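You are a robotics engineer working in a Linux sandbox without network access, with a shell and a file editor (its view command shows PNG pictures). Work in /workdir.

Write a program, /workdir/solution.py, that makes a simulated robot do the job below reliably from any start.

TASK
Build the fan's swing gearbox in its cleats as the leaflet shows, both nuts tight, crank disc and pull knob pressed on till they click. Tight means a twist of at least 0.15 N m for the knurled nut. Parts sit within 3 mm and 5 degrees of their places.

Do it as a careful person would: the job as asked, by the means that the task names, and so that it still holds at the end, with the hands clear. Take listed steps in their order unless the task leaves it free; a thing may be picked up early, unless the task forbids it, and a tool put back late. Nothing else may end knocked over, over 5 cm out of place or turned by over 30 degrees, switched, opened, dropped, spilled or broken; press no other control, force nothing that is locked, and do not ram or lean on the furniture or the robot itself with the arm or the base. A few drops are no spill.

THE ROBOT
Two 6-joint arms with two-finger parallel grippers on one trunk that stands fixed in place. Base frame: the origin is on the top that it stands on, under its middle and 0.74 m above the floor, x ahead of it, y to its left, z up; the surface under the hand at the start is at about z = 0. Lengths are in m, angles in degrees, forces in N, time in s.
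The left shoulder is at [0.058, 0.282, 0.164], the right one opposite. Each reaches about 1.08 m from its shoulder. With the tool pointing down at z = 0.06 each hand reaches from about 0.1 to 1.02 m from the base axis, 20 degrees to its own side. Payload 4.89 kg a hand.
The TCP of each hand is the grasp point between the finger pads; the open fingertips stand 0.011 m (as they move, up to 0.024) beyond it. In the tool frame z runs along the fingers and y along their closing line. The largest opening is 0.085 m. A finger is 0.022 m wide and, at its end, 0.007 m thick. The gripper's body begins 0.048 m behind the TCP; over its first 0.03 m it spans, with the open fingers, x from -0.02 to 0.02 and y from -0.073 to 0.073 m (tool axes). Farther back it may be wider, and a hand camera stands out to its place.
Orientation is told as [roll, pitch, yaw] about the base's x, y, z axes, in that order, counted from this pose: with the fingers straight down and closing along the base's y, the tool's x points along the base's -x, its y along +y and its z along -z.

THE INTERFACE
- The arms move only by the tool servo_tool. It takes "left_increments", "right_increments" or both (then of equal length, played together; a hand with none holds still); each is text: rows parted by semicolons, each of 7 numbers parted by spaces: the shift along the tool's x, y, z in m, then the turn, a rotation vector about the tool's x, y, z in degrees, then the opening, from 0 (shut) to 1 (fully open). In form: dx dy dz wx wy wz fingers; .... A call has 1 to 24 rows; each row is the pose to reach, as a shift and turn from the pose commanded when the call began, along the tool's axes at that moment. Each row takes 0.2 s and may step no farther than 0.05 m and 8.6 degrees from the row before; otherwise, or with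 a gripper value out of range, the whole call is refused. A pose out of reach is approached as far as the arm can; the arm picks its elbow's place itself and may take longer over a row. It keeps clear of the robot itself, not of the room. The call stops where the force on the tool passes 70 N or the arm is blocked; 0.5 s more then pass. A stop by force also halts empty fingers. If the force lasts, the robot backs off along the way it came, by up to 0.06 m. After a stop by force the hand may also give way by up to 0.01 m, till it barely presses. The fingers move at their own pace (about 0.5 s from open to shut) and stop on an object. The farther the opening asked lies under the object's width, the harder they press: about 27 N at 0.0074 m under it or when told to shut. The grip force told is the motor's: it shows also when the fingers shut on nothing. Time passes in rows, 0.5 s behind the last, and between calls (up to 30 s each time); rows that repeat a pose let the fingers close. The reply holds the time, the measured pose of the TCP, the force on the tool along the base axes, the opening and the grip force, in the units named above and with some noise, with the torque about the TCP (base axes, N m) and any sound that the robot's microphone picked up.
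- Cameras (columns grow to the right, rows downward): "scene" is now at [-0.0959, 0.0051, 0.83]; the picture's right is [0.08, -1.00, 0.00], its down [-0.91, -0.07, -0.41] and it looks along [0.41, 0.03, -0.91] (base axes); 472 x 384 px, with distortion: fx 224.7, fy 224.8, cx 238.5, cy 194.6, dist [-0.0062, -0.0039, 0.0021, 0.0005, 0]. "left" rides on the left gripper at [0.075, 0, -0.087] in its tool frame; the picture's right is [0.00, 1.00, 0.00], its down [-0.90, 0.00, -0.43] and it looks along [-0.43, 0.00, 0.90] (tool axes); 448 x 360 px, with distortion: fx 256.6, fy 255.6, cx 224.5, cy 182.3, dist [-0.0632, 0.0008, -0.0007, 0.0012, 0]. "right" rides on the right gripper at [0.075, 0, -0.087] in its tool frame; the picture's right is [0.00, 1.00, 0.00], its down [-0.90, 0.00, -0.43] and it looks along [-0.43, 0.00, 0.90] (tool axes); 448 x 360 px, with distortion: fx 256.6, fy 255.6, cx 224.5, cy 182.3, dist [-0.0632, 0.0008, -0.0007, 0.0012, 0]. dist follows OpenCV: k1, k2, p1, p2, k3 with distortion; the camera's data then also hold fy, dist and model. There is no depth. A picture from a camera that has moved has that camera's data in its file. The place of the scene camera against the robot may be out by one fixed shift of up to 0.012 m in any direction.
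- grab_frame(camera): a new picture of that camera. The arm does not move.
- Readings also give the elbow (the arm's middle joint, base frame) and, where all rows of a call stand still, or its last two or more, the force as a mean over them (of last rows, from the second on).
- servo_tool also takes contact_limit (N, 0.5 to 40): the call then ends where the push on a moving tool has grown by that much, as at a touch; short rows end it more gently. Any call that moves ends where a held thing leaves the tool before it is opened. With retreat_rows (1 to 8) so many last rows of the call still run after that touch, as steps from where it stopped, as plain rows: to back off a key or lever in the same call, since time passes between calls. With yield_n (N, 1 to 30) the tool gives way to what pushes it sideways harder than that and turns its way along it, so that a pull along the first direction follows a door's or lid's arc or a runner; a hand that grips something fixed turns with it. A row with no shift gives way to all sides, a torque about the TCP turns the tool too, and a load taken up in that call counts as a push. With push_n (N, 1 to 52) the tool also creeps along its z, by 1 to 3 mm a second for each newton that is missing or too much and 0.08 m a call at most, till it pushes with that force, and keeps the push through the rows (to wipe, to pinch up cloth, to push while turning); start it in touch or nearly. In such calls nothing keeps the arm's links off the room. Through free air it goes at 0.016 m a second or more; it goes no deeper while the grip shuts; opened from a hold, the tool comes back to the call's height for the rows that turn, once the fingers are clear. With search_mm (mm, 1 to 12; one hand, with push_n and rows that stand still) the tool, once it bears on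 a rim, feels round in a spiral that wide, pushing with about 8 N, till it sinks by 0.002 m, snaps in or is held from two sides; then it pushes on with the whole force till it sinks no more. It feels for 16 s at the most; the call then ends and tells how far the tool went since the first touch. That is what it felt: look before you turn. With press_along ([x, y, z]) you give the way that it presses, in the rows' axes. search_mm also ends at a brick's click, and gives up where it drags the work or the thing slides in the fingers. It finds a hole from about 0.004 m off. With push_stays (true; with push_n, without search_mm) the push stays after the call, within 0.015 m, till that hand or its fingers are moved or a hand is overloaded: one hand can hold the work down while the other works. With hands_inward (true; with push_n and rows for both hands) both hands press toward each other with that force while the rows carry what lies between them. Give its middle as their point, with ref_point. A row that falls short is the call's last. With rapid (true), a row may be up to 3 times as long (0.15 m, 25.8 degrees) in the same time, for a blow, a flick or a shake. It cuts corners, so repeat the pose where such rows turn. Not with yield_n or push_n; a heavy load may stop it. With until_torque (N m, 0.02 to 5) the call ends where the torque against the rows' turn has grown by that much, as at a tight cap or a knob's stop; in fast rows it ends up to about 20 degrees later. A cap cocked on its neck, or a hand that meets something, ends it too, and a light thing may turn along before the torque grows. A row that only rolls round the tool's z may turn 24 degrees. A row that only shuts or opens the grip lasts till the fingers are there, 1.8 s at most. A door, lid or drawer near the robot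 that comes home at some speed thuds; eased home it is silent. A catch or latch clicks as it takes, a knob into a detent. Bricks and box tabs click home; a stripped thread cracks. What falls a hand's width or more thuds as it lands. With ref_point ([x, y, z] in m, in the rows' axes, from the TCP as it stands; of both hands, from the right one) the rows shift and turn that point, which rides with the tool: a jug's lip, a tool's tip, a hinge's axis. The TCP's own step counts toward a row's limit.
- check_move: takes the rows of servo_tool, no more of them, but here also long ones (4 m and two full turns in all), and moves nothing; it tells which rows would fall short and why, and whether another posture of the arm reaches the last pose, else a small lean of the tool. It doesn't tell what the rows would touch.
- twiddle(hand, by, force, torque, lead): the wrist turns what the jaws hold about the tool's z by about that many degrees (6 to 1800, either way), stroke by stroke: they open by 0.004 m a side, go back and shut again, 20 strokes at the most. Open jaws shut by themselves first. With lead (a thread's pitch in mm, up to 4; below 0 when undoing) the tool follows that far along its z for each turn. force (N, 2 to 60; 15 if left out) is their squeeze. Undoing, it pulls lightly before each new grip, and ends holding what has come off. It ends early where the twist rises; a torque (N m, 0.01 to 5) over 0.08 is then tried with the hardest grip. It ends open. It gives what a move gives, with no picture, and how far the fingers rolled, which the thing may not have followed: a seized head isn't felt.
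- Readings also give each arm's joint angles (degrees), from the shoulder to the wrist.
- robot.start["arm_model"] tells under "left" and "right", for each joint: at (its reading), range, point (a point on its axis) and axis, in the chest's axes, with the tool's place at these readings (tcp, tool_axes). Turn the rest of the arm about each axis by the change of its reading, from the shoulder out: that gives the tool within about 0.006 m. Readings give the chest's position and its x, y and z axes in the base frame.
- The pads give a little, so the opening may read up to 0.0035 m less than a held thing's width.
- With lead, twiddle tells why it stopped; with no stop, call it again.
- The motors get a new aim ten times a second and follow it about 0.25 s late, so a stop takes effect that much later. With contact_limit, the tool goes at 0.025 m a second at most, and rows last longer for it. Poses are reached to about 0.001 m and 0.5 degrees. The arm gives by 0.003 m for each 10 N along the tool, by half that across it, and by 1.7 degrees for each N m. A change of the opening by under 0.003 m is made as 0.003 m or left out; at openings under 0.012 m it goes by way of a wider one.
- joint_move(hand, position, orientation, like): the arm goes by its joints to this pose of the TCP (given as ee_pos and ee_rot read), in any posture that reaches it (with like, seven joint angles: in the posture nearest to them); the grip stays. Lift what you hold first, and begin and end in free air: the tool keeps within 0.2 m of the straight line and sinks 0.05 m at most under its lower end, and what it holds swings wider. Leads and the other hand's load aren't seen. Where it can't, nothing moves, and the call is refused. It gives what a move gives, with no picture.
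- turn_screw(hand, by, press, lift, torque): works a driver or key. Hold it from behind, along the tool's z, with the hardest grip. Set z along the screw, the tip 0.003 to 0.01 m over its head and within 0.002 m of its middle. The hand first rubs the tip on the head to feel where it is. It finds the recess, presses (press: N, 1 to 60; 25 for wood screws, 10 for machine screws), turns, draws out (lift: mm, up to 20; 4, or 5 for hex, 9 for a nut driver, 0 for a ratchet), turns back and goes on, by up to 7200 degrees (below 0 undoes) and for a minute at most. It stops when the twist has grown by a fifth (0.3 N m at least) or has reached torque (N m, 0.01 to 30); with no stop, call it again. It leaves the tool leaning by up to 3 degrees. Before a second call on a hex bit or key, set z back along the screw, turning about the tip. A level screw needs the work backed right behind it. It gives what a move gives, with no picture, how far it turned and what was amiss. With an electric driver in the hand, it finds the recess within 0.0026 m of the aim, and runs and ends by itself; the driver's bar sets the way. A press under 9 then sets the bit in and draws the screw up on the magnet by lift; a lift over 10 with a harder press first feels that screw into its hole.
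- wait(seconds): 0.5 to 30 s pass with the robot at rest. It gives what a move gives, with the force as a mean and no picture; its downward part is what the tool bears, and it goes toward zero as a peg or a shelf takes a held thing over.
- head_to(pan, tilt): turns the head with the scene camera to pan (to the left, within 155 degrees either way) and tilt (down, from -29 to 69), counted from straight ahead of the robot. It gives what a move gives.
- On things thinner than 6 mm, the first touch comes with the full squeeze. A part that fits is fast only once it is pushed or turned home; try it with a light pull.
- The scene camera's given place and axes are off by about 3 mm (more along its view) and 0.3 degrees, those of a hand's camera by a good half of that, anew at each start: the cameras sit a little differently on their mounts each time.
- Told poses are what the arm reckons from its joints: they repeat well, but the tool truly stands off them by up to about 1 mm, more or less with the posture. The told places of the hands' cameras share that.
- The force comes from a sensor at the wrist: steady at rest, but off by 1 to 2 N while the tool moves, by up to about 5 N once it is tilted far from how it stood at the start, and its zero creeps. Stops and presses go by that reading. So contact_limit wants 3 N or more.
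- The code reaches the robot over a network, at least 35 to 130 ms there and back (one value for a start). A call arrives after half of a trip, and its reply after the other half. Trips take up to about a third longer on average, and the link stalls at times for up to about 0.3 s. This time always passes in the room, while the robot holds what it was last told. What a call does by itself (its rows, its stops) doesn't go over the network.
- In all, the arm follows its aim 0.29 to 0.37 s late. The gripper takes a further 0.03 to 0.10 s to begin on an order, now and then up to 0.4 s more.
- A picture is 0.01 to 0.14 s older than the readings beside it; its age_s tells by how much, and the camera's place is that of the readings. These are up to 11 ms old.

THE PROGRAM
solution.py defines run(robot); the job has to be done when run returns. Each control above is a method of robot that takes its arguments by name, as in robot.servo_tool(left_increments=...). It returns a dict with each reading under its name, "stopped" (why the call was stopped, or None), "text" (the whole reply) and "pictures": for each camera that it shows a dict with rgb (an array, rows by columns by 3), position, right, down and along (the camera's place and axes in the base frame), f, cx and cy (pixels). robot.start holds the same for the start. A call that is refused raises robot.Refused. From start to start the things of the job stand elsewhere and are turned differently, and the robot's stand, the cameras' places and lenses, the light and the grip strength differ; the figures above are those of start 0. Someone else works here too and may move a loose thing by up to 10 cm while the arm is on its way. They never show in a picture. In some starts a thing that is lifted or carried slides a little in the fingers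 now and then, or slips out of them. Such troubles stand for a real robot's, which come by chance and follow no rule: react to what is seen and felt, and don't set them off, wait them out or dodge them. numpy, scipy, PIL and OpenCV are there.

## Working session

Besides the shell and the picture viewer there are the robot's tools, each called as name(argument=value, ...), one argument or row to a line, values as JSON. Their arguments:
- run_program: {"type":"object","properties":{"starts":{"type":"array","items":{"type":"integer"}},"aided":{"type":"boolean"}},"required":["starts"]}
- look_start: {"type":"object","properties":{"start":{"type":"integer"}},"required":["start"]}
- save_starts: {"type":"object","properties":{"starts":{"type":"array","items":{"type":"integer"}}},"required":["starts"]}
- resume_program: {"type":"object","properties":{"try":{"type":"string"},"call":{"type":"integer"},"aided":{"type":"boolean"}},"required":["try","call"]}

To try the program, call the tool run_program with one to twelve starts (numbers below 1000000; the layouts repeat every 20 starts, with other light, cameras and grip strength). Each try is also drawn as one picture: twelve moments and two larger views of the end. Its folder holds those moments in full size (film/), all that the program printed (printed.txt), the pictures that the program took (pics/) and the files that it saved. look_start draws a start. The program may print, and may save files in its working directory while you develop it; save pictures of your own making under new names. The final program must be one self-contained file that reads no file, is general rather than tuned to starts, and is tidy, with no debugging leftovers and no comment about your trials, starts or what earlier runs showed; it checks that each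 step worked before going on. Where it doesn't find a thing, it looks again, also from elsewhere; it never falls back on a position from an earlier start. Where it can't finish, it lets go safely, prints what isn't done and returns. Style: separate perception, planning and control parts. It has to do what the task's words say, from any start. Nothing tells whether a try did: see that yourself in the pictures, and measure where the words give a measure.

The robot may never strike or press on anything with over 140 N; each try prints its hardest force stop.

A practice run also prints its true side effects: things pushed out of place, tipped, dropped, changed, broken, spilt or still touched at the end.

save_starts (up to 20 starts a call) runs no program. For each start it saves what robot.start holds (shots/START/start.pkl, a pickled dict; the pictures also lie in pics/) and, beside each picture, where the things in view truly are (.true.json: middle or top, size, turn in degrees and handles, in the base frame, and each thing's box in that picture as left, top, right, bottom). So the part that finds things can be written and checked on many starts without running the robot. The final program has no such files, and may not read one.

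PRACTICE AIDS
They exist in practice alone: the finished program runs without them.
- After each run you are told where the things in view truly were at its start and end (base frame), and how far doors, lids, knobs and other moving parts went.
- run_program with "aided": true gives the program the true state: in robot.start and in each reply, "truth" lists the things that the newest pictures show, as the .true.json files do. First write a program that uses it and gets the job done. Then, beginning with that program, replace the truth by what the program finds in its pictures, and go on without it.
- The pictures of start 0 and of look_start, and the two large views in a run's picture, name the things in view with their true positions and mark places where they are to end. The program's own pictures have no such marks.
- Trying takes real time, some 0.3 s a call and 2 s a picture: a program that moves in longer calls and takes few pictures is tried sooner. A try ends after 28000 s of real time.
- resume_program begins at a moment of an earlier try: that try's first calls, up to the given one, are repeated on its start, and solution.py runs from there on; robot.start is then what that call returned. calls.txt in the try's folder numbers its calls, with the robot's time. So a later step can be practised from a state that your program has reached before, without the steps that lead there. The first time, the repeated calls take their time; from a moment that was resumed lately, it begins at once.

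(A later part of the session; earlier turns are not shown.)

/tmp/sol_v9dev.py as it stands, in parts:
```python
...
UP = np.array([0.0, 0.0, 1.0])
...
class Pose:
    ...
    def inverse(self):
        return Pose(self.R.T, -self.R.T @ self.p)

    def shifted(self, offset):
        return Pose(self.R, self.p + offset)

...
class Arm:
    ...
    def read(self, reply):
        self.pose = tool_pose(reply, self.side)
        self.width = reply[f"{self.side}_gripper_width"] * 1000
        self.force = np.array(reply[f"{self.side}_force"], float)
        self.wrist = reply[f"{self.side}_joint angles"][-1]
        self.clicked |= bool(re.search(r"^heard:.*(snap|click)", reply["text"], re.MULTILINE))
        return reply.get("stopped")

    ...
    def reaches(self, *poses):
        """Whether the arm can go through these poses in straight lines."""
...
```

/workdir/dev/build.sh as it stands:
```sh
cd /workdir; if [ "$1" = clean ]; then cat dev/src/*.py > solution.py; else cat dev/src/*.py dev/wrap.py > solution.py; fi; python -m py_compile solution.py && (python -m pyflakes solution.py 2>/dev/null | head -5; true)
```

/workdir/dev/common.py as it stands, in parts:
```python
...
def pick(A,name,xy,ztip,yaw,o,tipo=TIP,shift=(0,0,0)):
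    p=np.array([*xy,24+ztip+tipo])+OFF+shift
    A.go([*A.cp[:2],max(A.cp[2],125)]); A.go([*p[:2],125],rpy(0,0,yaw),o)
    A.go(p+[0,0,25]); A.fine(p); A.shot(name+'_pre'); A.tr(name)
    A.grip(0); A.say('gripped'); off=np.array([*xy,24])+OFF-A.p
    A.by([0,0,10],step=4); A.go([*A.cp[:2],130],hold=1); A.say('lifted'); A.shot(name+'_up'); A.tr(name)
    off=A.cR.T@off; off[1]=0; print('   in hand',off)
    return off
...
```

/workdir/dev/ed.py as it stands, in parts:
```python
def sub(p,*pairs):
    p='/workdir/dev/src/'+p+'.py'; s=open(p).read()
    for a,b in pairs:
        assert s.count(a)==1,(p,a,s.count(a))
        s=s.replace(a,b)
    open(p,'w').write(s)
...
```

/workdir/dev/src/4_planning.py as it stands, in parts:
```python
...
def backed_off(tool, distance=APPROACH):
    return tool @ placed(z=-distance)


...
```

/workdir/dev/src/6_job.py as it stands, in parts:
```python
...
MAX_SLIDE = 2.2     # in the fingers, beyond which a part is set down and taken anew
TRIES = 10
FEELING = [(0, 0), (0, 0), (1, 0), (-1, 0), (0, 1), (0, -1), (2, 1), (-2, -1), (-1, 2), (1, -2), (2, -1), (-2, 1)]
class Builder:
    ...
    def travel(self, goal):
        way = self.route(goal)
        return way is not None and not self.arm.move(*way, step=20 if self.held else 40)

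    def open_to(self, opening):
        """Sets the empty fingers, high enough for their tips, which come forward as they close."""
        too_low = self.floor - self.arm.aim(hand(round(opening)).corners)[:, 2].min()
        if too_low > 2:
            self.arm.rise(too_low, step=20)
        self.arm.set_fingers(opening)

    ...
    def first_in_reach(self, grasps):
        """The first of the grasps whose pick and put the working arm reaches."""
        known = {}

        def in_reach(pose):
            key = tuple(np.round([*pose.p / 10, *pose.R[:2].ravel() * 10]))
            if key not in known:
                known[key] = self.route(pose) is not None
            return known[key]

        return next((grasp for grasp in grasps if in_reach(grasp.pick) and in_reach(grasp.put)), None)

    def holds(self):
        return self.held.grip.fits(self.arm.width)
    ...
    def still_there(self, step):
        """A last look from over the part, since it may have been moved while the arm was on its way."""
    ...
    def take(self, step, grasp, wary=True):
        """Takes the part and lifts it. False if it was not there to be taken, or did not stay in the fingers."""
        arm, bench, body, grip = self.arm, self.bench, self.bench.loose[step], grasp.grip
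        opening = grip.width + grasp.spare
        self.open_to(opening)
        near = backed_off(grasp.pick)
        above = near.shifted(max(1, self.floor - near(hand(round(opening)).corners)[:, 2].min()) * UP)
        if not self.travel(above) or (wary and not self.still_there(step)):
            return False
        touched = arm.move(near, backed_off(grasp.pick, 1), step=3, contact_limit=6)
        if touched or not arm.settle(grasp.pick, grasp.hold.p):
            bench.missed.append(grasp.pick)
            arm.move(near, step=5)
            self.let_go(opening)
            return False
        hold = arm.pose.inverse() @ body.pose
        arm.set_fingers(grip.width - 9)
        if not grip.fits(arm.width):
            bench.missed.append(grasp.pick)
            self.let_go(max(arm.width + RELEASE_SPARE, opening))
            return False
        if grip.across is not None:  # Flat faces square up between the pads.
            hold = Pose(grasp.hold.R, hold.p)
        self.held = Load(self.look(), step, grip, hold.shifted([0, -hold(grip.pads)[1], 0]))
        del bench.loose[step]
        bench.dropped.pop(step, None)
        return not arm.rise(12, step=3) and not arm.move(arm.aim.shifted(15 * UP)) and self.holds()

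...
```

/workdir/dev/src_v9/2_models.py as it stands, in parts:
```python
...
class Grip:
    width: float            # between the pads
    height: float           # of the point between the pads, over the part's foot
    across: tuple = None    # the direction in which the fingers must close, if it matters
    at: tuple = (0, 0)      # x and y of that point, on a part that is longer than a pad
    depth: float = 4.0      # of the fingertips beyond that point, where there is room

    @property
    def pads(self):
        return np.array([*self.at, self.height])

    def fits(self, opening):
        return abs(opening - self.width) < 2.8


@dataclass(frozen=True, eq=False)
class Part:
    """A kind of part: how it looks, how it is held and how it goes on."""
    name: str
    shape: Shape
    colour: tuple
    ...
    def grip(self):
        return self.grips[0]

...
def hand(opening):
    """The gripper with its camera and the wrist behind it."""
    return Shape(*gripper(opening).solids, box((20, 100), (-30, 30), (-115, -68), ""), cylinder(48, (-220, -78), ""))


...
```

```bash
cd /workdir && cp -r dev/src dev/src_v10 && cat > /tmp/edit.py <<'EOF'
exec(open('/workdir/dev/ed.py').read())
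sub('4_planning',
('''    @property
    def put(self):
        return self.goal @ self.hold.inverse()
''','''    @property
    def put(self):
        return self.goal @ self.hold.inverse()

    @property
    def opening(self):
        return self.grip.width + self.spare

    def above(self, floor):
        """The pose, with the open hand over the floor, from which the tool comes down to the pick."""
        near = backed_off(self.pick)
        return near.shifted(max(1, floor - near(hand(round(self.opening)).corners)[:, 2].min()) * UP)
'''))
sub('6_job',
('TRIES = 10','TRIES = 14'),
('''        """The first of the grasps whose pick and put the working arm reaches."""''',
 '''        """The first of the grasps whose approach, pick and put the working arm reaches."""'''),
('''        return next((grasp for grasp in grasps if in_reach(grasp.pick) and in_reach(grasp.put)), None)
''','''        return next((grasp for grasp in grasps
                     if all(map(in_reach, (grasp.pick, grasp.put, grasp.above(self.floor))))), None)
'''),
('''        opening = grip.width + grasp.spare
        self.open_to(opening)
        near = backed_off(grasp.pick)
        above = near.shifted(max(1, self.floor - near(hand(round(opening)).corners)[:, 2].min()) * UP)
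        if not self.travel(above) or (wary and not self.still_there(step)):
            return False
        touched''','''        opening, near = grasp.opening, backed_off(grasp.pick)
        self.open_to(opening)
        if not self.travel(grasp.above(self.floor)):
            bench.missed.append(grasp.pick)
            return False
        if wary and not self.still_there(step):
            return False
        touched'''))
EOF
python /tmp/edit.py && awk 'length>120' dev/src/*.py; grep -n "missed" dev/src/*.py; cat dev/src/2_models.py
```

```text
dev/src/3_perception.py:515:        self.missed = []    # the tool poses at which a part could not be gripped
dev/src/4_planning.py:152:        cost += 4 * sum(shift < 4 and angle < 20 for shift, angle in map(pose.off, bench.missed))
dev/src/6_job.py:237:            bench.missed.append(grasp.pick)
dev/src/6_job.py:243:            bench.missed.append(grasp.pick)
dev/src/6_job.py:250:            bench.missed.append(grasp.pick)
# ======================================================================================================================
# Models of the kit, the workplace and the robot
#
# The case's frame lies under its middle on the board, x from the worm's end to the crank's. A part's frame lies under
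# its middle, with the axes that it has when it is fitted.
# ======================================================================================================================

BOTH = (-1, 1)
X, Y, Z = (1, 0, 0), (0, 1, 0), (0, 0, 1)
WORM_X, SPINDLE_X, GEAR_X, STUD_X, SADDLE_Y, PIN_X = -31.5, -10.0, 18.0, 55.0, 19.0, 7.5
BOARD_X, BOARD_Y = (-300.0, 300.0), (-75.0, 245.0)
LEAFLET_SLOPE = 0.6  # It stands behind the board and leans back by at least this much for each mm of height.
WALL_X = -635.0      # Beyond the worm's end of the board.

CLEATS = Shape(*[box((-48.1, 48.1), (s * 29.6, s * 41.6), (0, 8.6), "ts") for s in BOTH],
               *[box((s * 64.8, s * 76.7), (-21.75, 21.75), (0, 8.6), "ts") for s in BOTH])
CASE = Shape(
    Solid([(64, -24), (64, 24), (59, 29), (-59, 29), (-64, 24), (-64, -24), (-59, -29), (59, -29)], 0, 3.8, "t"),
    *[box((-47.1, 47.1), (s * 26.5, s * 29), (3.8, 11.8), "t") for s in BOTH],
    *[box((s * 44.6, s * 47.1), (-26.5, 26.5), (3.8, 11.8), "t") for s in BOTH],
    *[cylinder(6.5, (3.8, 39), at=(s * STUD_X, 0)) for s in BOTH],
    *[cylinder(2.5, (39, 51), "s", (s * STUD_X, 0)) for s in BOTH],
    *[box((WORM_X - 10.9, WORM_X + 10.9), (s * 14.6, s * 23.4), (3.8, 17), "bs") for s in BOTH],
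    *[box((WORM_X + t * 3.4, WORM_X + t * 10.9), (s * 14.6, s * 23.4), (17, 23), "t") for s in BOTH for t in BOTH],
    *[cylinder(1.5, (23, 29.5), "s", (WORM_X + t * PIN_X, s * SADDLE_Y)) for s in BOTH for t in BOTH],
    cylinder(5.5, (3.8, 5), "t", (SPINDLE_X, 0)), cylinder(2, (5, 13), "s", (SPINDLE_X, 0)),
    cylinder(7.3, (3.8, 6), "t", (GEAR_X, 0)), cylinder(2.5, (6, 22), "s", (GEAR_X, 0)))
CRADLE = Shape(*[box((t * 3.9, t * 13.9), (s * 18, s * 26), (0, 16.2), "ts") for s in BOTH for t in BOTH],
               *[box((-4, 4), (s * 18, s * 26), (0, 12.3), "") for s in BOTH])

WORM_AXIS = Pose(turn(x=-90), np.array([0, 0, 6.4]))
WORM = Shape(cylinder(2.8, (-36, 36)).put(WORM_AXIS), cylinder(6.4, (-13, 13), "s", teeth=0.5).put(WORM_AXIS))
BLOCK = Shape(box((-11.6, 11.6), (-5.1, 5.1), (0, 11), "tb"),
              *[hole(1.75, z, (s * PIN_X, 0)) for s in BOTH for z in (0, 11)])
GEAR = Shape(cylinder(22.7, (0, 6), "t", teeth=0.7), cylinder(7, (6, 32.6)), cylinder(3.9, (32.6, 44)))
SPINDLE = Shape(cylinder(6.6, (0, 11), "ts", teeth=0.8), cylinder(3, (11, 50.5), "s"), cylinder(2.4, (50.5, 51), "t"))
WHEEL = Shape(cylinder(14.3, (0, 9.3), "ts", teeth=0.6), cylinder(8, (9.3, 15)), hole(3.05, 0), hole(3.05, 15))
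RING = Shape(cylinder(10, (2, 8)), cylinder(8, (0, 2), ""), hole(3.05, 8))
COVER = Shape(
    Solid([(64.1, -9.1), (64.1, 9.1), (47.1, 29.1), (-47.1, 29.1), (-64.1, 9.1), (-64.1, -9.1), (-47.1, -29.1),
           (47.1, -29.1)], 27, 29.8, "t"),
    box((-47, 47), (-29, 29), (0, 27), "bs"),
    *[hole(radius, 29.8, (x, 0)) for x, radius in ((-STUD_X, 2.8), (STUD_X, 2.8), (SPINDLE_X, 3.3), (GEAR_X, 4.35))],
    Solid([(WORM_X, -22.7), (WORM_X + 5.2, -11.8), (WORM_X - 5.2, -11.8)], 29.8, 29.8, "t"))
NUT = Shape(cylinder(11, (4.3, 13), teeth=0.3), cylinder(6, (0, 4.3), ""), hole(2.5, 13))
DISC = Shape(cylinder(15, (10, 13.6)), cylinder(7.2, (0, 10), "bs"), cylinder(2.6, (13.6, 21.2), "ts", (10.6, 0)))
KNOB = Shape(cylinder(9.45, (22, 29.8)), cylinder(6.3, (0, 22), "bs"))


# Colours against the board's blue, in logarithms: red over green, yellow over blue, and the range of brightness.
# Polished metal may also glare white.
GLARE = (0.16, 0.26, 0.6, 2.0)
WOOD = ((0.30, 0.57, -0.7, 0.9),)
STEEL = ((0.14, 0.22, -0.8, 2.0),)
BRONZE = ((0.41, 0.75, -0.9, 1.0), GLARE)
BRASS = ((0.32, 0.85, -0.6, 1.3), (0.22, 0.55, 0.5, 2.0), GLARE)
CREAM = ((0.19, 0.37, -0.2, 2.0),)
WHITE = ((0.18, 0.31, -0.1, 2.0),)
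ORANGE = ((0.61, 1.38, -0.7, 0.7),)
RED = ((1.14, 0.83, -0.9, 0.5),)
BLACK = ((0.16, 0.26, -2.0, -0.2), (0.17, 0.22, -0.2, 0.4))
PALE = (STEEL, CREAM, WHITE)  # These hardly stand out from the case and its cover.


@dataclass(frozen=True)
class Grip:
    width: float            # between the pads
    height: float           # of the point between the pads, over the part's foot
    across: tuple = None    # the direction in which the fingers must close, if it matters
    at: tuple = (0, 0)      # x and y of that point, on a part that is longer than a pad
    depth: float = 4.0      # of the fingertips beyond that point, where there is room

    @property
    def pads(self):
        return np.array([*self.at, self.height])

    def fits(self, opening):
        return abs(opening - self.width) < 2.8


@dataclass(frozen=True, eq=False)
class Part:
    """A kind of part: how it looks, how it is held and how it goes on."""
    name: str
    shape: Shape
    colour: tuple
    grips: tuple            # it is fitted by the first; the others serve to move it about
    lead: float = 0.0       # over its seat where it first meets what guides it
    push: float = 11.0      # that it takes without sliding in the fingers
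    proud: float = 0.0      # over its seat where it rests before it is fastened
    fastening: str = ""     # "thread" or "snap"
    period: float = 0.0     # the turn that leaves it the same; none for a round part
    lookalike: float = 0.0  # the turn that leaves its outline much the same
    topples: tuple = ()     # the turns about x and y by which it can come to lie otherwise than upright
    twins: tuple = ()       # those that leave it the same

    @property
    def grip(self):
        return self.grips[0]

    def most_upright(self, pose):
        """Of the poses that come to the same as the given one, that which leans least."""
        return min([pose] + [pose @ turned_about(self.shape.centre, turn(*twin)) for twin in self.twins],
                   key=lambda twin: twin.tilt)


WORM_SHAFT = Part("worm shaft", WORM, STEEL, (Grip(72, 6.4, Y, depth=4.9), Grip(12.8, 6.4, X),
                                              *[Grip(5.6, 6.4, X, (0, y), 2.1) for y in (-32, -24, 24, 32)]),
                  6, period=180, lookalike=180, twins=tuple((0, roll) for roll in range(3, 360, 3)))
BEARING_BLOCK = Part("bearing block", BLOCK, BRONZE, (Grip(22.7, 7, X), Grip(10, 7, Y), Grip(22.7, 9, X),
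                                                      *[Grip(10, 8.5, Y, (x, 0)) for x in (0, -9, 9)],
                                                      *[Grip(11, 5.5, Z, (x, 0)) for x in (0, -9, 9)]),
                     6.5, period=180, lookalike=180, topples=((90, 0), (0, 90)), twins=((180, 0),))
CRANK_GEAR = Part("large crank gear", GEAR, CREAM, (Grip(14, 22), Grip(14, 28), Grip(7.8, 39)), 16,
                  topples=((0, 116.5),))
PINION_SPINDLE = Part("pinion spindle", SPINDLE, STEEL, (Grip(6, 38), Grip(6, 24), Grip(6, 47), Grip(13, 4)), 8,
                      push=8, topples=((0, 95.5),))
WORM_WHEEL = Part("worm wheel", WHEEL, ORANGE, (Grip(16, 13, depth=2.5), Grip(29, 6)), 41,
                  topples=((0, 90), (0, 180)))
CLUTCH_RING = Part("clutch ring", RING, RED, (Grip(19.8, 5.8),), 26, topples=((0, 90),), twins=((180, 0),))
GEARBOX_COVER = Part("cover", COVER, CREAM, (Grip(58, 18, Y), Grip(58, 25, Y)), 27, period=360, lookalike=180,
                     topples=((90, 0),))
KNURLED_NUT = Part("knurled nut", NUT, BRASS, (Grip(22.7, 8), Grip(22.7, 10.5)), 9, proud=5, fastening="thread",
                   topples=((0, 38.5), (0, 90), (0, 180)))
CRANK_DISC = Part("crank disc", DISC, BLACK, (Grip(29.4, 11),), 9, proud=1.3, fastening="snap", period=360,
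                  lookalike=15, topples=((0, -50.5), (0, -161.7)))
PULL_KNOB = Part("pull knob", KNOB, WHITE, (Grip(18.9, 24), Grip(18.9, 27), Grip(12.6, 10)), 10, proud=1.3,
                 fastening="snap", topples=((0, 81.5), (0, 180)))
WORM_CRADLE = Part("cradle", CRADLE, WOOD, (), period=180, lookalike=180)


@dataclass(frozen=True, eq=False)
class Step:
    part: Part
    seat: Pose


LEAFLET = [
    Step(WORM_SHAFT, placed(WORM_X, 0, 13.6)),
    Step(BEARING_BLOCK, placed(WORM_X, SADDLE_Y, 23)),
    Step(BEARING_BLOCK, placed(WORM_X, -SADDLE_Y, 23)),
    Step(CRANK_GEAR, placed(GEAR_X, 0, 6)),
    Step(PINION_SPINDLE, placed(SPINDLE_X, 0, 5)),
    Step(WORM_WHEEL, placed(SPINDLE_X, 0, 15)),
    Step(CLUTCH_RING, placed(SPINDLE_X, 0, 30)),
    Step(GEARBOX_COVER, placed(0, 0, 12)),
    Step(KNURLED_NUT, placed(STUD_X, 0, 42)),
    Step(KNURLED_NUT, placed(-STUD_X, 0, 42)),
    Step(CRANK_DISC, placed(GEAR_X, 0, 42)),
    Step(PULL_KNOB, placed(SPINDLE_X, 0, 46)),
]
FULLY_OPEN = 85.0
WRIST = cylinder(160, (-302, -182)).corners  # In the tool frame: the room that its links take in any posture.
ELBOW_RADIUS = 70.0


def fingertip(opening):
    """How far the fingertips stand beyond the TCP; they come forward as they close."""
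    return np.sqrt(57.15 ** 2 - (opening / 2 - 5.5) ** 2) - 33.0


def gripper(opening):
    """The gripper in its tool frame, a little larger than it is: fingers, links and body."""
    tip, inner = fingertip(opening), opening / 2
    fingers = [box((-11, 11), (s * inner, s * (inner + thick)), (tip - length, tip - back), "")
               for s in BOTH for thick, back, length in ((7.5, 0, 38), (14, 4, 38))]
    links = [box((-18, 18), (s * inner, s * (inner + 30)), (tip - 60, tip - 34), "") for s in BOTH]
    links += [box((-20, 20), (s * max(inner - 18, min(inner, 6)), s * 73), (-60, tip - 46), "") for s in BOTH]
    return Shape(*fingers, *links, box((-24, 24), (-73, 73), (-78, -48), ""))


@lru_cache(maxsize=None)
def hand(opening):
    """The gripper with its camera and the wrist behind it."""
    return Shape(*gripper(opening).solids, box((20, 100), (-30, 30), (-115, -68), ""), cylinder(48, (-220, -78), ""))


class Linkage:
    """The lengths of an arm's links, which tell where its elbow goes."""

    def __init__(self, model, chest):
        points, axes = 1000 * np.array(model["point"]), np.array(model["axis"])
        self.shoulder = points[0] + chest
        self.offset = (points[5] - points[0]) @ unit(np.cross(UP, points[4] - points[3]))
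        self.upper, self.fore = (np.linalg.norm(np.cross(points[b] - points[a], axes[1])) for a, b in ((1, 3), (3, 4)))
        self.wrist = abs((points[6] - points[5]) @ axes[5])
        self.hand = abs((1000 * np.array(model["tcp"]) - points[5]) @ axes[6])

    def elbow(self, tool):
        centre = tool([0, 0, -self.hand]) - self.shoulder
        out = heading(bearing(centre) - np.degrees(np.arcsin(np.clip(self.offset / np.hypot(*centre[:2]), -1, 1))))
        end = centre - self.wrist * unit(np.cross(tool.R[:, 2], np.cross(UP, out)))
        span = np.hypot(end @ out, end[2])
        bend = np.arccos(np.clip((self.upper ** 2 + span ** 2 - self.fore ** 2) / (2 * self.upper * span), -1, 1))
        rise = np.arctan2(end[2], end @ out) + bend
        return self.shoulder + self.upper * (np.cos(rise) * out + np.sin(rise) * UP)
```

```bash
cd /workdir && cat dev/src/3_perception.py
```

```text
# ======================================================================================================================
# Perception
# ======================================================================================================================

EDGE_NOISE = 0.6  # pixels


class Camera:
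    """A hand camera: its lens, and its mount on the tool, as told and as calibrated."""

    def __init__(self, picture, tool):
        self.focal = np.array([picture["f"], picture.get("fy", picture["f"])])
        self.centre = np.array([picture["cx"], picture["cy"]])
        self.distortion = np.array(picture.get("dist", np.zeros(5)), float)
        self.told = self.mount = tool.inverse() @ Pose(self.axes(picture), np.array(picture["position"]) * 1000)

    @staticmethod
    def axes(picture):
        told = np.column_stack([picture[axis] for axis in ("right", "down", "along")])
        return Rotation.from_matrix(told).as_matrix()

    def pixels(self, points):
        """Where points of the camera's frame show; those far out of sight come to lie off the picture."""
        x, y = (np.clip(points[..., k] / np.maximum(points[..., 2], 1e-3), -1.3, 1.3) for k in (0, 1))
        k1, k2, p1, p2, k3 = self.distortion
        r2 = x * x + y * y
        radial = 1 + r2 * (k1 + r2 * (k2 + r2 * k3))
        bent = [x * radial + 2 * p1 * x * y + p2 * (r2 + 2 * x * x),
                y * radial + p1 * (r2 + 2 * y * y) + 2 * p2 * x * y]
        return np.stack(bent, axis=-1) * self.focal + self.centre


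def sample(image, pixels, interpolation=cv2.INTER_LINEAR):
    """The image's values at a two-way table of pixels; zero off the picture."""
    if not pixels.size:
        return np.zeros(pixels.shape[:2] + image.shape[2:], np.float32)
    return np.concatenate([cv2.remap(image, pixels[first:first + 30000].astype(np.float32), None, interpolation)
                           for first in range(0, len(pixels), 30000)])


class View:
    """One picture of a hand camera, with its colours told against the blue that it shows at the board's spots."""

    def __init__(self, picture, camera, tcp, opening, board):
        self.camera = camera
        self.tool = Pose(camera.axes(picture) @ camera.told.R.T, tcp)
        self.size = picture["rgb"].shape[:2]
        self.clear = 1 - self.covered(Body(gripper(opening), self.tool))
        self.clear[[0, 1, -2, -1]] = self.clear[:, [0, 1, -2, -1]] = 0

        rgb = np.asarray(picture["rgb"], np.float32)
        self.shades = 6.5 * np.log(cv2.GaussianBlur(rgb, (0, 0), 0.5) + 20)
        logs = np.log(cv2.GaussianBlur(rgb, (0, 0), 0.8) + 8)
        pixels = self.pixels(board)[None]
        tones = sample(logs, pixels)[sample(self.clear, pixels) > 0.99]
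        tones = tones if len(tones) > 20 else logs[self.clear > 0]
        blueness = tones[:, 2] - tones[:, 0]
        tones = tones[blueness > np.percentile(blueness, 90) - 0.17]
        red, green, blue = np.moveaxis(logs - np.median(tones, axis=0), -1, 0)
        self.colours = np.dstack([(red + green + blue) / 3, red - green, (red + green) / 2 - blue]).astype(np.float32)
        self.not_board = np.clip(self.colours[..., 1:] @ np.float32([4.2, 7.1]) - 1.15, 0, 1)
        self._likeness = {}

    @property
    def pose(self):
        return self.tool @ self.camera.mount

    def pixels(self, points):
        return self.camera.pixels(self.pose.inverse()(points))

    def covered(self, *bodies, margin=0):
        """For each pixel, 1 if it shows one of the bodies or lies within so many pixels of that, else 0."""
        mask = np.zeros(self.size, np.uint8)
        for body in bodies:
            for solid in body.shape.solids:
                corners = np.round(self.pixels(body.pose(solid.corners))).astype(np.int32)
                cv2.fillConvexPoly(mask, cv2.convexHull(corners), 1)
        return cv2.dilate(mask, np.ones((2 * margin + 1,) * 2, np.uint8)).astype(np.float32)

    @cached_property
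    def streaks(self):
        """For each pixel, how much the brightness about it strays from that of a wider patch."""
        bright = self.colours[..., 0].copy()
        return cv2.GaussianBlur(np.abs(bright - cv2.medianBlur(cv2.medianBlur(bright, 5), 5)), (0, 0), 1.2)

    def likeness(self, colour):
        """For each pixel, from 0 to 1, how much it looks like a colour. Its later tones count less."""
        if colour not in self._likeness:
            bright, red, yellow = np.moveaxis(self.colours, -1, 0)
            tones = [np.exp(-0.5 * (((red - r) / (0.04 + 0.13 * r)) ** 2 + ((yellow - y) / (0.06 + 0.15 * y)) ** 2
                                    + ((bright - np.clip(bright, dark, light)) / 0.15) ** 2)) * (0.6 if k else 1)
                     for k, (r, y, dark, light) in enumerate(colour)]
            alike = np.max(tones, axis=0) * self.not_board
            if colour is STEEL:  # It mirrors the board, so that little but its streaks sets it off.
                alike = np.maximum(alike, np.clip(self.streaks * 25 - 0.3, 0, 0.8) * (yellow < 0.35))
            self._likeness[colour] = (alike * self.clear).astype(np.float32)
        return self._likeness[colour]


def evidence(views, colour, bodies):
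    """For each view's pixels, how much they speak for a thing of that colour, beyond what is usual on the bodies.

    Steel has the case's colour, so it is told by its streaks alone.
    """
    alike = [np.minimum(view.streaks * 10, 1) if colour is STEEL else view.likeness(colour) for view in views]
    usual = [np.full(view.size, 0.25, np.float32) for view in views]
    for body in bodies:
        masks = [view.covered(body, margin=1) * view.clear > 0 for view in views]
        level = np.median(np.concatenate([[0], *(image[mask] for image, mask in zip(alike, masks))]))
        for image, mask in zip(usual, masks):
            image[mask] = np.maximum(image[mask], level + 0.1)
    return [np.clip(image - level, -0.3, 0.4) * view.clear for view, image, level in zip(views, alike, usual)]


def colour_share(views, colour, points):
    """For each row of points, how well they show the colour in the views that see them."""
    pixels = [view.pixels(points) for view in views]
    seen = sum(sample(view.clear, at) for view, at in zip(views, pixels))
    alike = sum(sample(view.likeness(colour), at) for view, at in zip(views, pixels))
    return (alike / np.maximum(seen, min(len(views), 1.5))).mean(axis=1)


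def bare_share(views, points):
    """For each row of points, the share that lies in free air: some view sees the board through them."""
    bare = [sample((1 - view.not_board) * view.clear, view.pixels(points)) for view in views]
    return np.max(bare, axis=0).mean(axis=1)


def silhouette_share(views, colour, body, others):
    """How well the body's silhouette agrees with what is not bare board around it.

    Before the other bodies nothing can be told; there it agrees middlingly.
    """
    both, either = 2.0, 3.0
    for view in views:
        free, drawn = view.clear * (1 - view.covered(*others, margin=2)), view.covered(body)
        window, shown = free * view.covered(body, margin=10), np.maximum(view.not_board, view.likeness(colour))
        untold = np.sum(drawn * (1 - free)) / 2
        both += np.sum(window * np.minimum(drawn, shown)) + untold * 2 / 3
        either += np.sum(window * np.maximum(drawn, shown)) + untold
    return both / either


def in_sight(views, body):
    """Whether the views show about all of a body."""
    corners = body.pose(body.shape.corners)[None]
    return np.max([sample(view.clear, view.pixels(corners)) for view in views], axis=0).mean() > 0.9


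def unlike_share(views, colour, points):
    """For each row of points, the share that some view shows in another colour."""
    unlike = [sample(view.clear - view.likeness(colour), view.pixels(points)) for view in views]
    return np.max(unlike, axis=0).mean(axis=1)


def distinct(shape, poses, others, count):
    """The first few of the poses that differ from each other and are in no other body's place."""
    chosen = []
    for pose in poses:
        if len(chosen) == count:
            break
        if all(gap(pose(shape.centre), other(shape.centre)) > 8 for other in chosen) \
                and not Body(shape, pose).overlaps(others):
            chosen.append(pose)
    return chosen


def search(views, shape, colour, spots, rests, others=()):
    """The likeliest poses of a shape on the board: filled with its colour and set off by the board all round.

    Each of the rests, which are poses at the origin, is tried at each of the spots.
    """
    def merit(places, inside, around):
        return colour_share(views, colour, places[:, None] + inside) + bare_share(views, places[:, None] + around)

    for body in others:
        spots = spots[body.distance(spots + 3 * UP) > 0]
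    found = []
    for rest in rests:
        inside, around = rest(shape.core), Body(shape, rest).surroundings()
        best = spots[colour_share(views, colour, spots[:, None] + inside[:5]) > 0.15]
        if len(best):
            best = best[np.argsort(-merit(best, inside[:12], around[:12]))[:200]]
            found += [(score, rest.shifted(spot)) for score, spot in zip(merit(best, inside, around), best)]
    found.sort(key=lambda entry: -entry[0])
    return distinct(shape, (pose for score, pose in found if score > 0.9), others, 3)


def search_perched(views, images, shape, others, level, sway, count=48, variations=24):
    """Poses of a shape on or against the other bodies, the likeliest first. `sway` tells about which axes it turns.

    The evidence in each view's image is summed over the shape's silhouette. The best of many guesses at random are
    improved side by side, by ever smaller variations.
    """
    def merit(axes, middles):
        points, core = (middles[:, None] + (points - shape.centre) @ axes.transpose(0, 2, 1)
                        for points in (shape.facets[0], shape.core[:10]))
        normals, total = shape.facets[1] @ axes.transpose(0, 2, 1), 0.0
        inside = np.any([body.contains(core) for body in others] + [core[..., 2] < level], axis=0).mean(axis=1)
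        for view, image in zip(views, images):
            rays = view.pose.p - points
            areas = np.maximum(np.sum(normals * rays, axis=2), 0) / np.sum(rays * rays, axis=2) ** 1.5
            values = sample(image + 0.1 * view.clear, view.pixels(points)) - 0.1 - inside[:, None] / 2
            total += np.sum(values * areas, axis=1)
        return total

    chance = np.random.default_rng(0)
    places = np.vstack([body.pose(body.shape.layer(1, shape.radius, int(body.shape.radius ** 2))) for body in others])
    places = places[places[:, 2] > level + 3]
    near = places[:, None] + (shape.core[:8] - shape.centre) / 4
    weights = [sample(image + 0.3 * view.clear, view.pixels(near)) for view, image in zip(views, images)]
    weights = np.exp(20 * np.mean(weights, axis=(0, 2)))
    axes = Rotation.from_rotvec(Rotation.random(4000, chance).as_rotvec() * sway).as_matrix()
    middles = chance.choice(places, 4000, p=weights / weights.sum())
    best = np.argsort(-merit(axes, middles))[:count]
    for scale in np.geomspace(1, 0.1, 16):
        changes = chance.normal(0, scale, (count * variations, 6))
        changes[::variations] = 0
        axes = Rotation.from_rotvec(changes[:, :3] * 0.4 * sway).as_matrix() @ np.repeat(axes[best], variations, axis=0)
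        middles = np.repeat(middles[best], variations, axis=0) + changes[:, 3:] * (2 + shape.radius / 10)
        merits = merit(axes, middles)
        best = merits.reshape(count, variations).argmax(axis=1) + variations * np.arange(count)
    poses = [Pose(axes[k], middles[k] - axes[k] @ shape.centre) for k in best[np.argsort(-merits[best])]]
    return [pose for pose in poses if not Body(shape, pose).overlaps(others)]


def seen_edges(view, body, others):
    """The body's edge samples that a view sees: points, pixels, the way across the edge, worth and vagueness."""
    eye = view.pose.p
    outline = body.shape.outline(body.pose.inverse()(eye))
    points = body.pose(outline[:, :3])
    pixels = view.pixels(points)
    along = view.pixels(points + outline[:, 3:6] @ body.pose.R.T) - pixels
    vague = np.hypot(EDGE_NOISE, outline[:, 6] * view.camera.focal[0] / np.linalg.norm(points - eye, axis=1))
    seen = sample(view.clear, pixels[None])[0] > 0.99
    for other in others:
        if other is not body and seen.any():
            seen[seen] = ~other.hides(eye, points[seen])
    worth = np.minimum(np.linalg.norm(along[seen], axis=1), 1.0)
    return points[seen], pixels[seen], unit(along[seen])[:, ::-1] * [-1, 1], worth, vague[seen]


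def slope(view, pixels, way):
    """How much the picture changes between the two sides of each pixel."""
    return np.linalg.norm(sample(view.shades, pixels + way) - sample(view.shades, pixels - way), axis=2)


def nearest_edges(view, pixels, across, reach):
    """Looks across from each pixel for the picture's edge: how far off it lies, and how clear it is."""
    steps = np.arange(-reach - 0.75, reach + 0.76, 0.25)
    lines = pixels[:, None] + steps[:, None] * across[:, None]
    along = across[:, None, ::-1] * [1, -1]
    profile = np.mean([sample(view.shades, lines + side * along, cv2.INTER_CUBIC) for side in (-0.8, 0, 0.8)], axis=0)
    change, steps = np.linalg.norm(profile[:, 4:] - profile[:, :-4], axis=2), steps[3:-3]
    before, at, after = change[:, :-2], change[:, 1:-1], change[:, 2:]
    merit = ((at >= before) & (at > after)) * np.sqrt(at) * np.exp(-0.5 * (steps / (0.6 * reach)) ** 2)
    row, peak = np.arange(len(pixels)), merit.argmax(axis=1)
    before, at, after = before[row, peak], at[row, peak], after[row, peak]
    offset = steps[peak] + 0.125 * np.clip((before - after) / np.minimum(before - 2 * at + after, -1e-6), -1, 1)
    return offset, np.clip((at - 0.25) / 0.6, 0, 1) * (merit.max(axis=1) > 0)


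def edge_support(views, body, others=()):
    """The share of the body's visible edges that the pictures bear out."""
    borne = total = 0.0
    for view in views:
        _, pixels, across, worth, vague = seen_edges(view, body, others)
        offset, clear = nearest_edges(view, pixels, across, 2.0)
        borne += np.sum(worth * clear * np.exp(-0.5 * (offset / vague) ** 2))
        total += worth.sum()
    return borne / max(total, 20)


def slide(views, body, shifts, others=()):
    """Shifts the body by that one of the shifts which lays most of its edges on the pictures' edges."""
    merit = np.zeros(len(shifts))
    for view in views:
        points, _, across, worth, vague = seen_edges(view, body, others)
        if len(points):
            pixels = view.pixels(shifts[:, None] + points)
            edge = slope(view, pixels, across * 0.7) - slope(view, pixels, across[:, ::-1] * [0.7, -0.7])
            merit += (np.tanh(np.maximum(edge, 0) / 1.5) * sample(view.clear, pixels)) @ (worth / vague)
    body.pose = body.pose.shifted(shifts[merit.argmax()])
    return body


def fit(views, bodies, spread, others=(), reaches=(3, 2, 1.5, 1.5), frame=None, mount_spread=np.zeros(6)):
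< truncated lines 288-344 >
...t_spread=mount_spread)
    case = max((Body(CASE, cleats.pose @ placed(yaw=yaw)) for yaw in (0, 180)),
               key=lambda body: edge_support(views, body, [cleats]))
    fit(views, [case, cleats], spread, mount_spread=mount_spread)
    if edge_support(views, case, [cleats]) < 0.4:
        raise Unfinished("the case does not show clearly")
    return case.pose


class Seeker:
    """Seeks a part on the bench. One that was dropped may have toppled, or be perched on another thing."""

    def __init__(self, views, part, bench, dropped=False):
        self.views, self.part, self.shape, self.dropped = views, part, part.shape, dropped
        self.others, self.level, self.bench = bench.bodies(), bench.level, bench

    def support(self, body):
        return edge_support(self.views, body, self.others)

    def match(self, body):
        """How well the pictures bear a body out. Edges alone may not tell which side of a dropped part is up."""
        silhouette = silhouette_share(self.views, self.part.colour, body, self.others) if self.dropped else 0.0
        return self.support(body) + 1.5 * silhouette

    def rests(self):
        """For each side that the part may lie on, its poses at the origin."""
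        step = 15 if self.shape.radius < 25 else 7.5
        sides = [((0, 0), self.part.lookalike)]
        sides += [((x, y), 360 * (y < 180)) for x, y in self.part.topples if self.dropped]
        return [[self.shape.resting(turn(z=yaw) @ turn(*side)) for yaw in np.arange(0, max(period, 1), step)]
                for side, period in sides]

    def right_way_round(self, body, spread):
        """Settles between the turns that leave the part's outline much the same."""
        if self.part.period > self.part.lookalike:
            yaws = np.arange(0, 360, self.part.lookalike)
            body = max((Body(self.shape, body.pose @ placed(yaw=yaw)) for yaw in yaws), key=self.support)
            fit(self.views, [body], spread, self.others)
        return body

    def lying(self, rough):
        """The body that the pictures bear out best near a rough pose, at its height and on the same side."""
        turns = bool(self.part.period) or not rough.upright
        spread, shifts = (3, 3, 0.1, 0, 0, 10 * turns), grid(placed(), (-6, 6), (-6, 6), 1)
        yaws = np.arange(-2, 3) * min(8, 150 / self.shape.radius) if turns else [0]
        bodies = [Body(self.shape, turned_about(rough(self.shape.centre), turn(z=yaw)) @ rough)
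                  for yaw in (yaws if rough.upright else np.arange(0, 360, 15))]
        for body in bodies:
            fit(self.views, [slide(self.views, body, shifts, self.others)], spread, self.others)
        return self.right_way_round(max(bodies, key=self.match), spread if rough.upright else (3, 3, 0.1, 3, 3, 10))

    def on_cover(self):
        """The likeliest poses in which the part lies on the cover, by edges alone, since it may have its colour."""
        tops = [body.pose.at_height(body.top) for body in self.others if body.shape is COVER and body.pose.upright]
        bodies = [slide(self.views, Body(self.shape, rest.shifted(top.p)), grid(top, (-56, 56), (-26, 26), 2) - top.p)
                  for top in tops for rests in self.rests() for rest in rests]
        return [body.pose for body in sorted(bodies, key=self.support)[-4:]]

    def perched(self, guesses):
        """The body that the pictures bear out best on or against another thing, any way up.

        A fit may stick short of the right pose, so the best ones are shaken and fitted anew.
        """
        shape, spread, chance = self.shape, (3, 3, 3, 10, 10, 10), np.random.default_rng(0)

        def fitted(pose):
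            body = Body(shape, self.part.most_upright(pose))
            for reaches in ((6, 5, 4, 3), (3, 2, 1.5, 1.5)):
                fit(self.views, [body], spread, self.others, reaches, placed(*body.centre))
            return self.rate(body, True)[0] - (not self.can_perch(body)) / 2, body

        images = evidence(self.views, self.part.colour, [] if shape is COVER else self.others)  # It may hide them.
        tumbled, standing = (search_perched(self.views, images, shape, self.others, self.level, sway)
                             for sway in (np.ones(3), UP))
        poses = dict.fromkeys([*guesses, *tumbled[:12], *distinct(shape, tumbled, [], 5), *standing[:4],
                               *self.on_cover()])
        found = [fitted(pose) for pose in poses]
        for rank, hard in [(0, 1), (1, 2), (2, 2), (0, 2)] * 9 if len(found) > 2 else []:
            body = sorted(found, key=lambda entry: -entry[0])[rank][1]
            shaken = turned_about(body.centre, turn(*chance.normal(0, hard * 180 / shape.radius, 3))) @ body.pose
            found.append(fitted(shaken.shifted(chance.normal(0, 2, 3))))
        return [self.right_way_round(max(found, key=lambda entry: entry[0])[1], spread)] if found else []

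    def can_perch(self, body):
        """Whether the body touches another without being in it or in the board, and is not mostly hidden."""
        skin = body.pose(self.shape.facets[0])
        seen, unhidden = (sum(len(seen_edges(view, body, others)[0]) for view in self.views)
                          for others in (self.others, []))
        return body.bottom > self.level - 1.5 and not body.overlaps(self.others) and seen > 0.55 * unhidden \
            and min(other.distance(skin).min() for other in self.others) < 3.5

    def rate(self, body, perched):
        """How well the pictures bear a body out, and whether that will do. In doubt it stands on the board."""
        colour, around = self.part.colour, body.surroundings()[None]
        edges, filled = self.support(body), colour_share(self.views, colour, body.core[None])[0]
        apart = (unlike_share(self.views, colour, around) if perched else bare_share(self.views, around))[0]
        if not in_sight(self.views, body) or body.overlaps(self.others):
            return 0.0, False
        old = self.bench.shown_before(body) if perched else 0.0
        sure = edges > (max(0.45, old + 0.22) if perched else 0.38) and filled > 0.3 and apart > 0.4
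        return self.match(body) + 0.3 * (filled + apart) - max(old, 0.15) * perched, sure

    def find(self, spots, guesses=(), perches=False, hint=False):
        """The part's body near one of the guessed poses, at one of the spots or, if asked, perched; or None.

        As a hint of where to look more closely, the least unlikely body will do.
        """
        poses = [pose for pose in guesses if not perches or Body(self.shape, pose).bottom < self.level + 0.5]
        for rests in self.rests():
            poses += search(self.views, self.shape, self.part.colour, spots, rests, self.others)
        found = [(body, *self.rate(body, False)) for body in map(self.lying, poses)]
        found += [(body, *self.rate(body, True)) for body in (self.perched(guesses) if perches else [])
                  if self.can_perch(body)]
        found = [(sure, merit, body) for body, merit, sure in found if sure or (hint and merit)]
        return max(found, key=lambda entry: entry[:2])[2] if found else None


def has_gone(views, part, body):
    """Whether the pictures show the bare board where the part was."""
    return bare_share(views, body.core[None])[0] > 0.5 and colour_share(views, part.colour, body.core[None])[0] < 0.25


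class Load:
    """A part in the fingers, as a picture shows it before it is lifted. Its poses are in the tool's frame.

    One camera cannot tell a slide along the fingers from one across them. What looks like a slide toward the tips is
    taken as such, since the part's weight draws it there; the opposite is taken as a slide mainly across.
    """
    SLIDES = np.vstack([np.outer(np.arange(7, 0, -0.2), (-1, 0, -0.4)), np.outer(np.arange(0, 14, 0.25), (0, 0, 1))])

    def __init__(self, view, step, grip, pose):
        self.step, self.shape, self.grip, self.slid = step, step.part.shape, grip, np.zeros(3)
        body = Body(self.shape, view.tool @ pose)
        fit([view], [body], (0.25, 0.1, 0, 0.7, 0.25, 0.2), frame=view.tool @ placed(*pose(grip.pads)))
        self.gripped = view.tool.inverse() @ body.pose
        face = np.vstack([self.shape.layer(-0.4, 0.4, 1500), self.shape.edges[:, :3]])
        self.face = self.gripped(face[~self.shape.hides(body.pose.inverse()(view.pose.p), face, -0.5)])
        self.pattern, self.shown = self.contrasts(view, self.slid[None])

    @property
    def pose(self):
        return self.gripped.shifted(self.slid)

    def contrasts(self, view, slides):
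        """For each slide in the fingers: the picture's contrast at the part's face, and where that is in sight."""
        points = view.tool(self.face + slides[:, None])
        pixels = view.pixels(points)
        way = 0.8 * unit(view.pixels(points + view.tool.R[:, 2]) - pixels)
        return np.tanh(slope(view, pixels, way) / 2), sample(view.clear, pixels) > 0.99

    def follow(self, view):
        """Measures how far the part has slid since, by the look that it had then. False if it is not recognised."""
        pattern, shown = self.contrasts(view, self.SLIDES)
        shown = shown & self.shown
        count = np.maximum(shown.sum(axis=1, keepdims=True), 1)
        then, now = (unit(shown * (values - np.sum(values * shown, axis=1, keepdims=True) / count))
                     for values in (self.pattern, pattern))
        match = np.sum(then * now, axis=1)
        best = np.argmax(match - 0.08 * (np.linalg.norm(self.SLIDES - self.slid, axis=1) > 2.5))
        if match[best] > 0.2:
            self.slid = self.SLIDES[best]
        return match[best] > 0.2


class Bench:
    """What is known to stand on the board, in the base frame as the working arm reckons it."""

    def __init__(self, pose):
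        self.cleats, self.case, self.cradle = Body(CLEATS, pose), Body(CASE, pose), None
        self.loose, self.fitted = {}, {}
        self.dropped = {}   # for each step whose part has fallen, about where that was
        self.missed = []    # the tool poses at which a part could not be gripped
        self.before = None  # the last pictures of the case with nothing astray on it, and its pose in them

    def bodies(self, without=None):
        known = [self.cleats, self.case, self.cradle, *self.loose.values(), *self.fitted.values()]
        return [body for body in known if body is not None and body is not without]

    @property
    def level(self):
        return self.cleats.pose.p[2]

    @property
    def top(self):
        """The height of the tallest thing, with an allowance for a dropped part that may lie on it."""
        return max(body.top for body in self.bodies()) + 25 * any(step not in self.fitted for step in self.dropped)

    def spots(self, spacing, margin=0.0):
        return grid(self.cleats.pose, *(np.add(span, (margin, -margin)) for span in (BOARD_X, BOARD_Y)), spacing)

    def seat(self, step):
        return self.case.pose @ step.seat

    def has_room(self, tool, elbow):
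        """Whether the hand and its wrist keep off the leaflet, and the elbow off the wall."""
        local = self.cleats.pose.inverse()
        _, y, z = (local @ tool)(np.vstack([hand(FULLY_OPEN).corners, WRIST])).T
        return np.all(y < BOARD_Y[1] + LEAFLET_SLOPE * z) and local(elbow)[0] > WALL_X + ELBOW_RADIUS

    def shift_to(self, pose):
        """Moves all that is known along with the cleats."""
        motion = pose @ self.cleats.pose.inverse()
        for body in self.bodies():
            body.pose = motion @ body.pose

    def is_lost(self, step):
        return step in self.dropped and step not in self.loose and step not in self.fitted

    def shown_before(self, body):
        """How well a body would have fitted the pictures from before a drop; if well, it is a feature of the case."""
        views, case = self.before
        return edge_support(views, Body(body.shape, case @ self.case.pose.inverse() @ body.pose), self.bodies())

    def is_near_seat(self, step):
        return step in self.loose and gap(self.loose[step].pose.p, self.seat(step).p) < 10

    def confirm(self, views, step):
        """Measures a loose part anew about where it was last seen. It is forgotten if it is not there."""
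        known = self.loose.pop(step)
        spots = grid(placed(*known.centre[:2], self.level), (-24, 24), (-24, 24), 2)
        body = Seeker(views, step.part, self, step in self.dropped).find(spots, [known.pose], step in self.dropped)
        if body:
            self.loose[step] = body
        return body

    def discover(self, views, lost=None):
        """Forgets the parts that have left their places, and searches the pictures for all that is missing.

        The bulkiest come first, since a small part's model may fit into a larger part of like colour. The part of the
        step that is `lost` is sought on top of the other things too, and a hint of it is kept.
        """
        self.loose = {step: body for step, body in self.loose.items() if not has_gone(views, step.part, body)}
        spots = self.spots(3)
        self.cradle = self.cradle or Seeker(views, WORM_CRADLE, self).find(spots)
        missing = [step for step in LEAFLET if step not in self.loose and step not in self.fitted]
        for step in sorted(missing, key=lambda step: -step.part.shape.bulk):
            guesses = [self.cradle.pose.shifted(8.8 * UP)] if step.part is WORM_SHAFT and self.cradle else []
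            body = Seeker(views, step.part, self, step in self.dropped).find(spots, guesses, step is lost, step is lost)
            if body:
                self.loose[step] = body

    def follow_case(self, views):
        """Measures the case anew, since it has some play in its cleats."""
        cover = [body for body in self.fitted.values() if body.shape is COVER]
        fit(views, [self.case, *cover], (0.7, 0.7, 0, 0, 0, 0.7), self.bodies(), reaches=(2, 1.5, 1.5))
        for step, body in self.fitted.items():
            body.pose = self.seat(step)

    def on_seat(self, views, step, fell):
        """The body of the step's part on or over its seat, or None. One that fell there has to show more clearly."""
        part, seat, others = step.part, self.seat(step), self.bodies()
        bodies = [Body(part.shape, seat) for _ in range(2)]
        slide(views, bodies[1], np.outer(np.arange(0, part.lead + 2, 0.5), UP), others)
        for body in bodies:
            fit(views, [body], (0.7, 0.7, 2, 1, 1, 5 if part.period else 0), others)
            body.pose = body.pose.at_height(max(body.pose.p[2], seat.p[2]))
        edges = [edge_support(views, body, others) for body in bodies]
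        body = bodies[int(edges[1] > edges[0] + 0.03)]
        coloured = colour_share(views, part.colour, body.core[None])[0] > 0.25
        return body if coloured and max(edges) > (0.55 if fell else 0.45 if part.colour in PALE else 0.3) else None
```

```bash
cd /workdir && sh dev/build.sh
```

```text
(no output)
```

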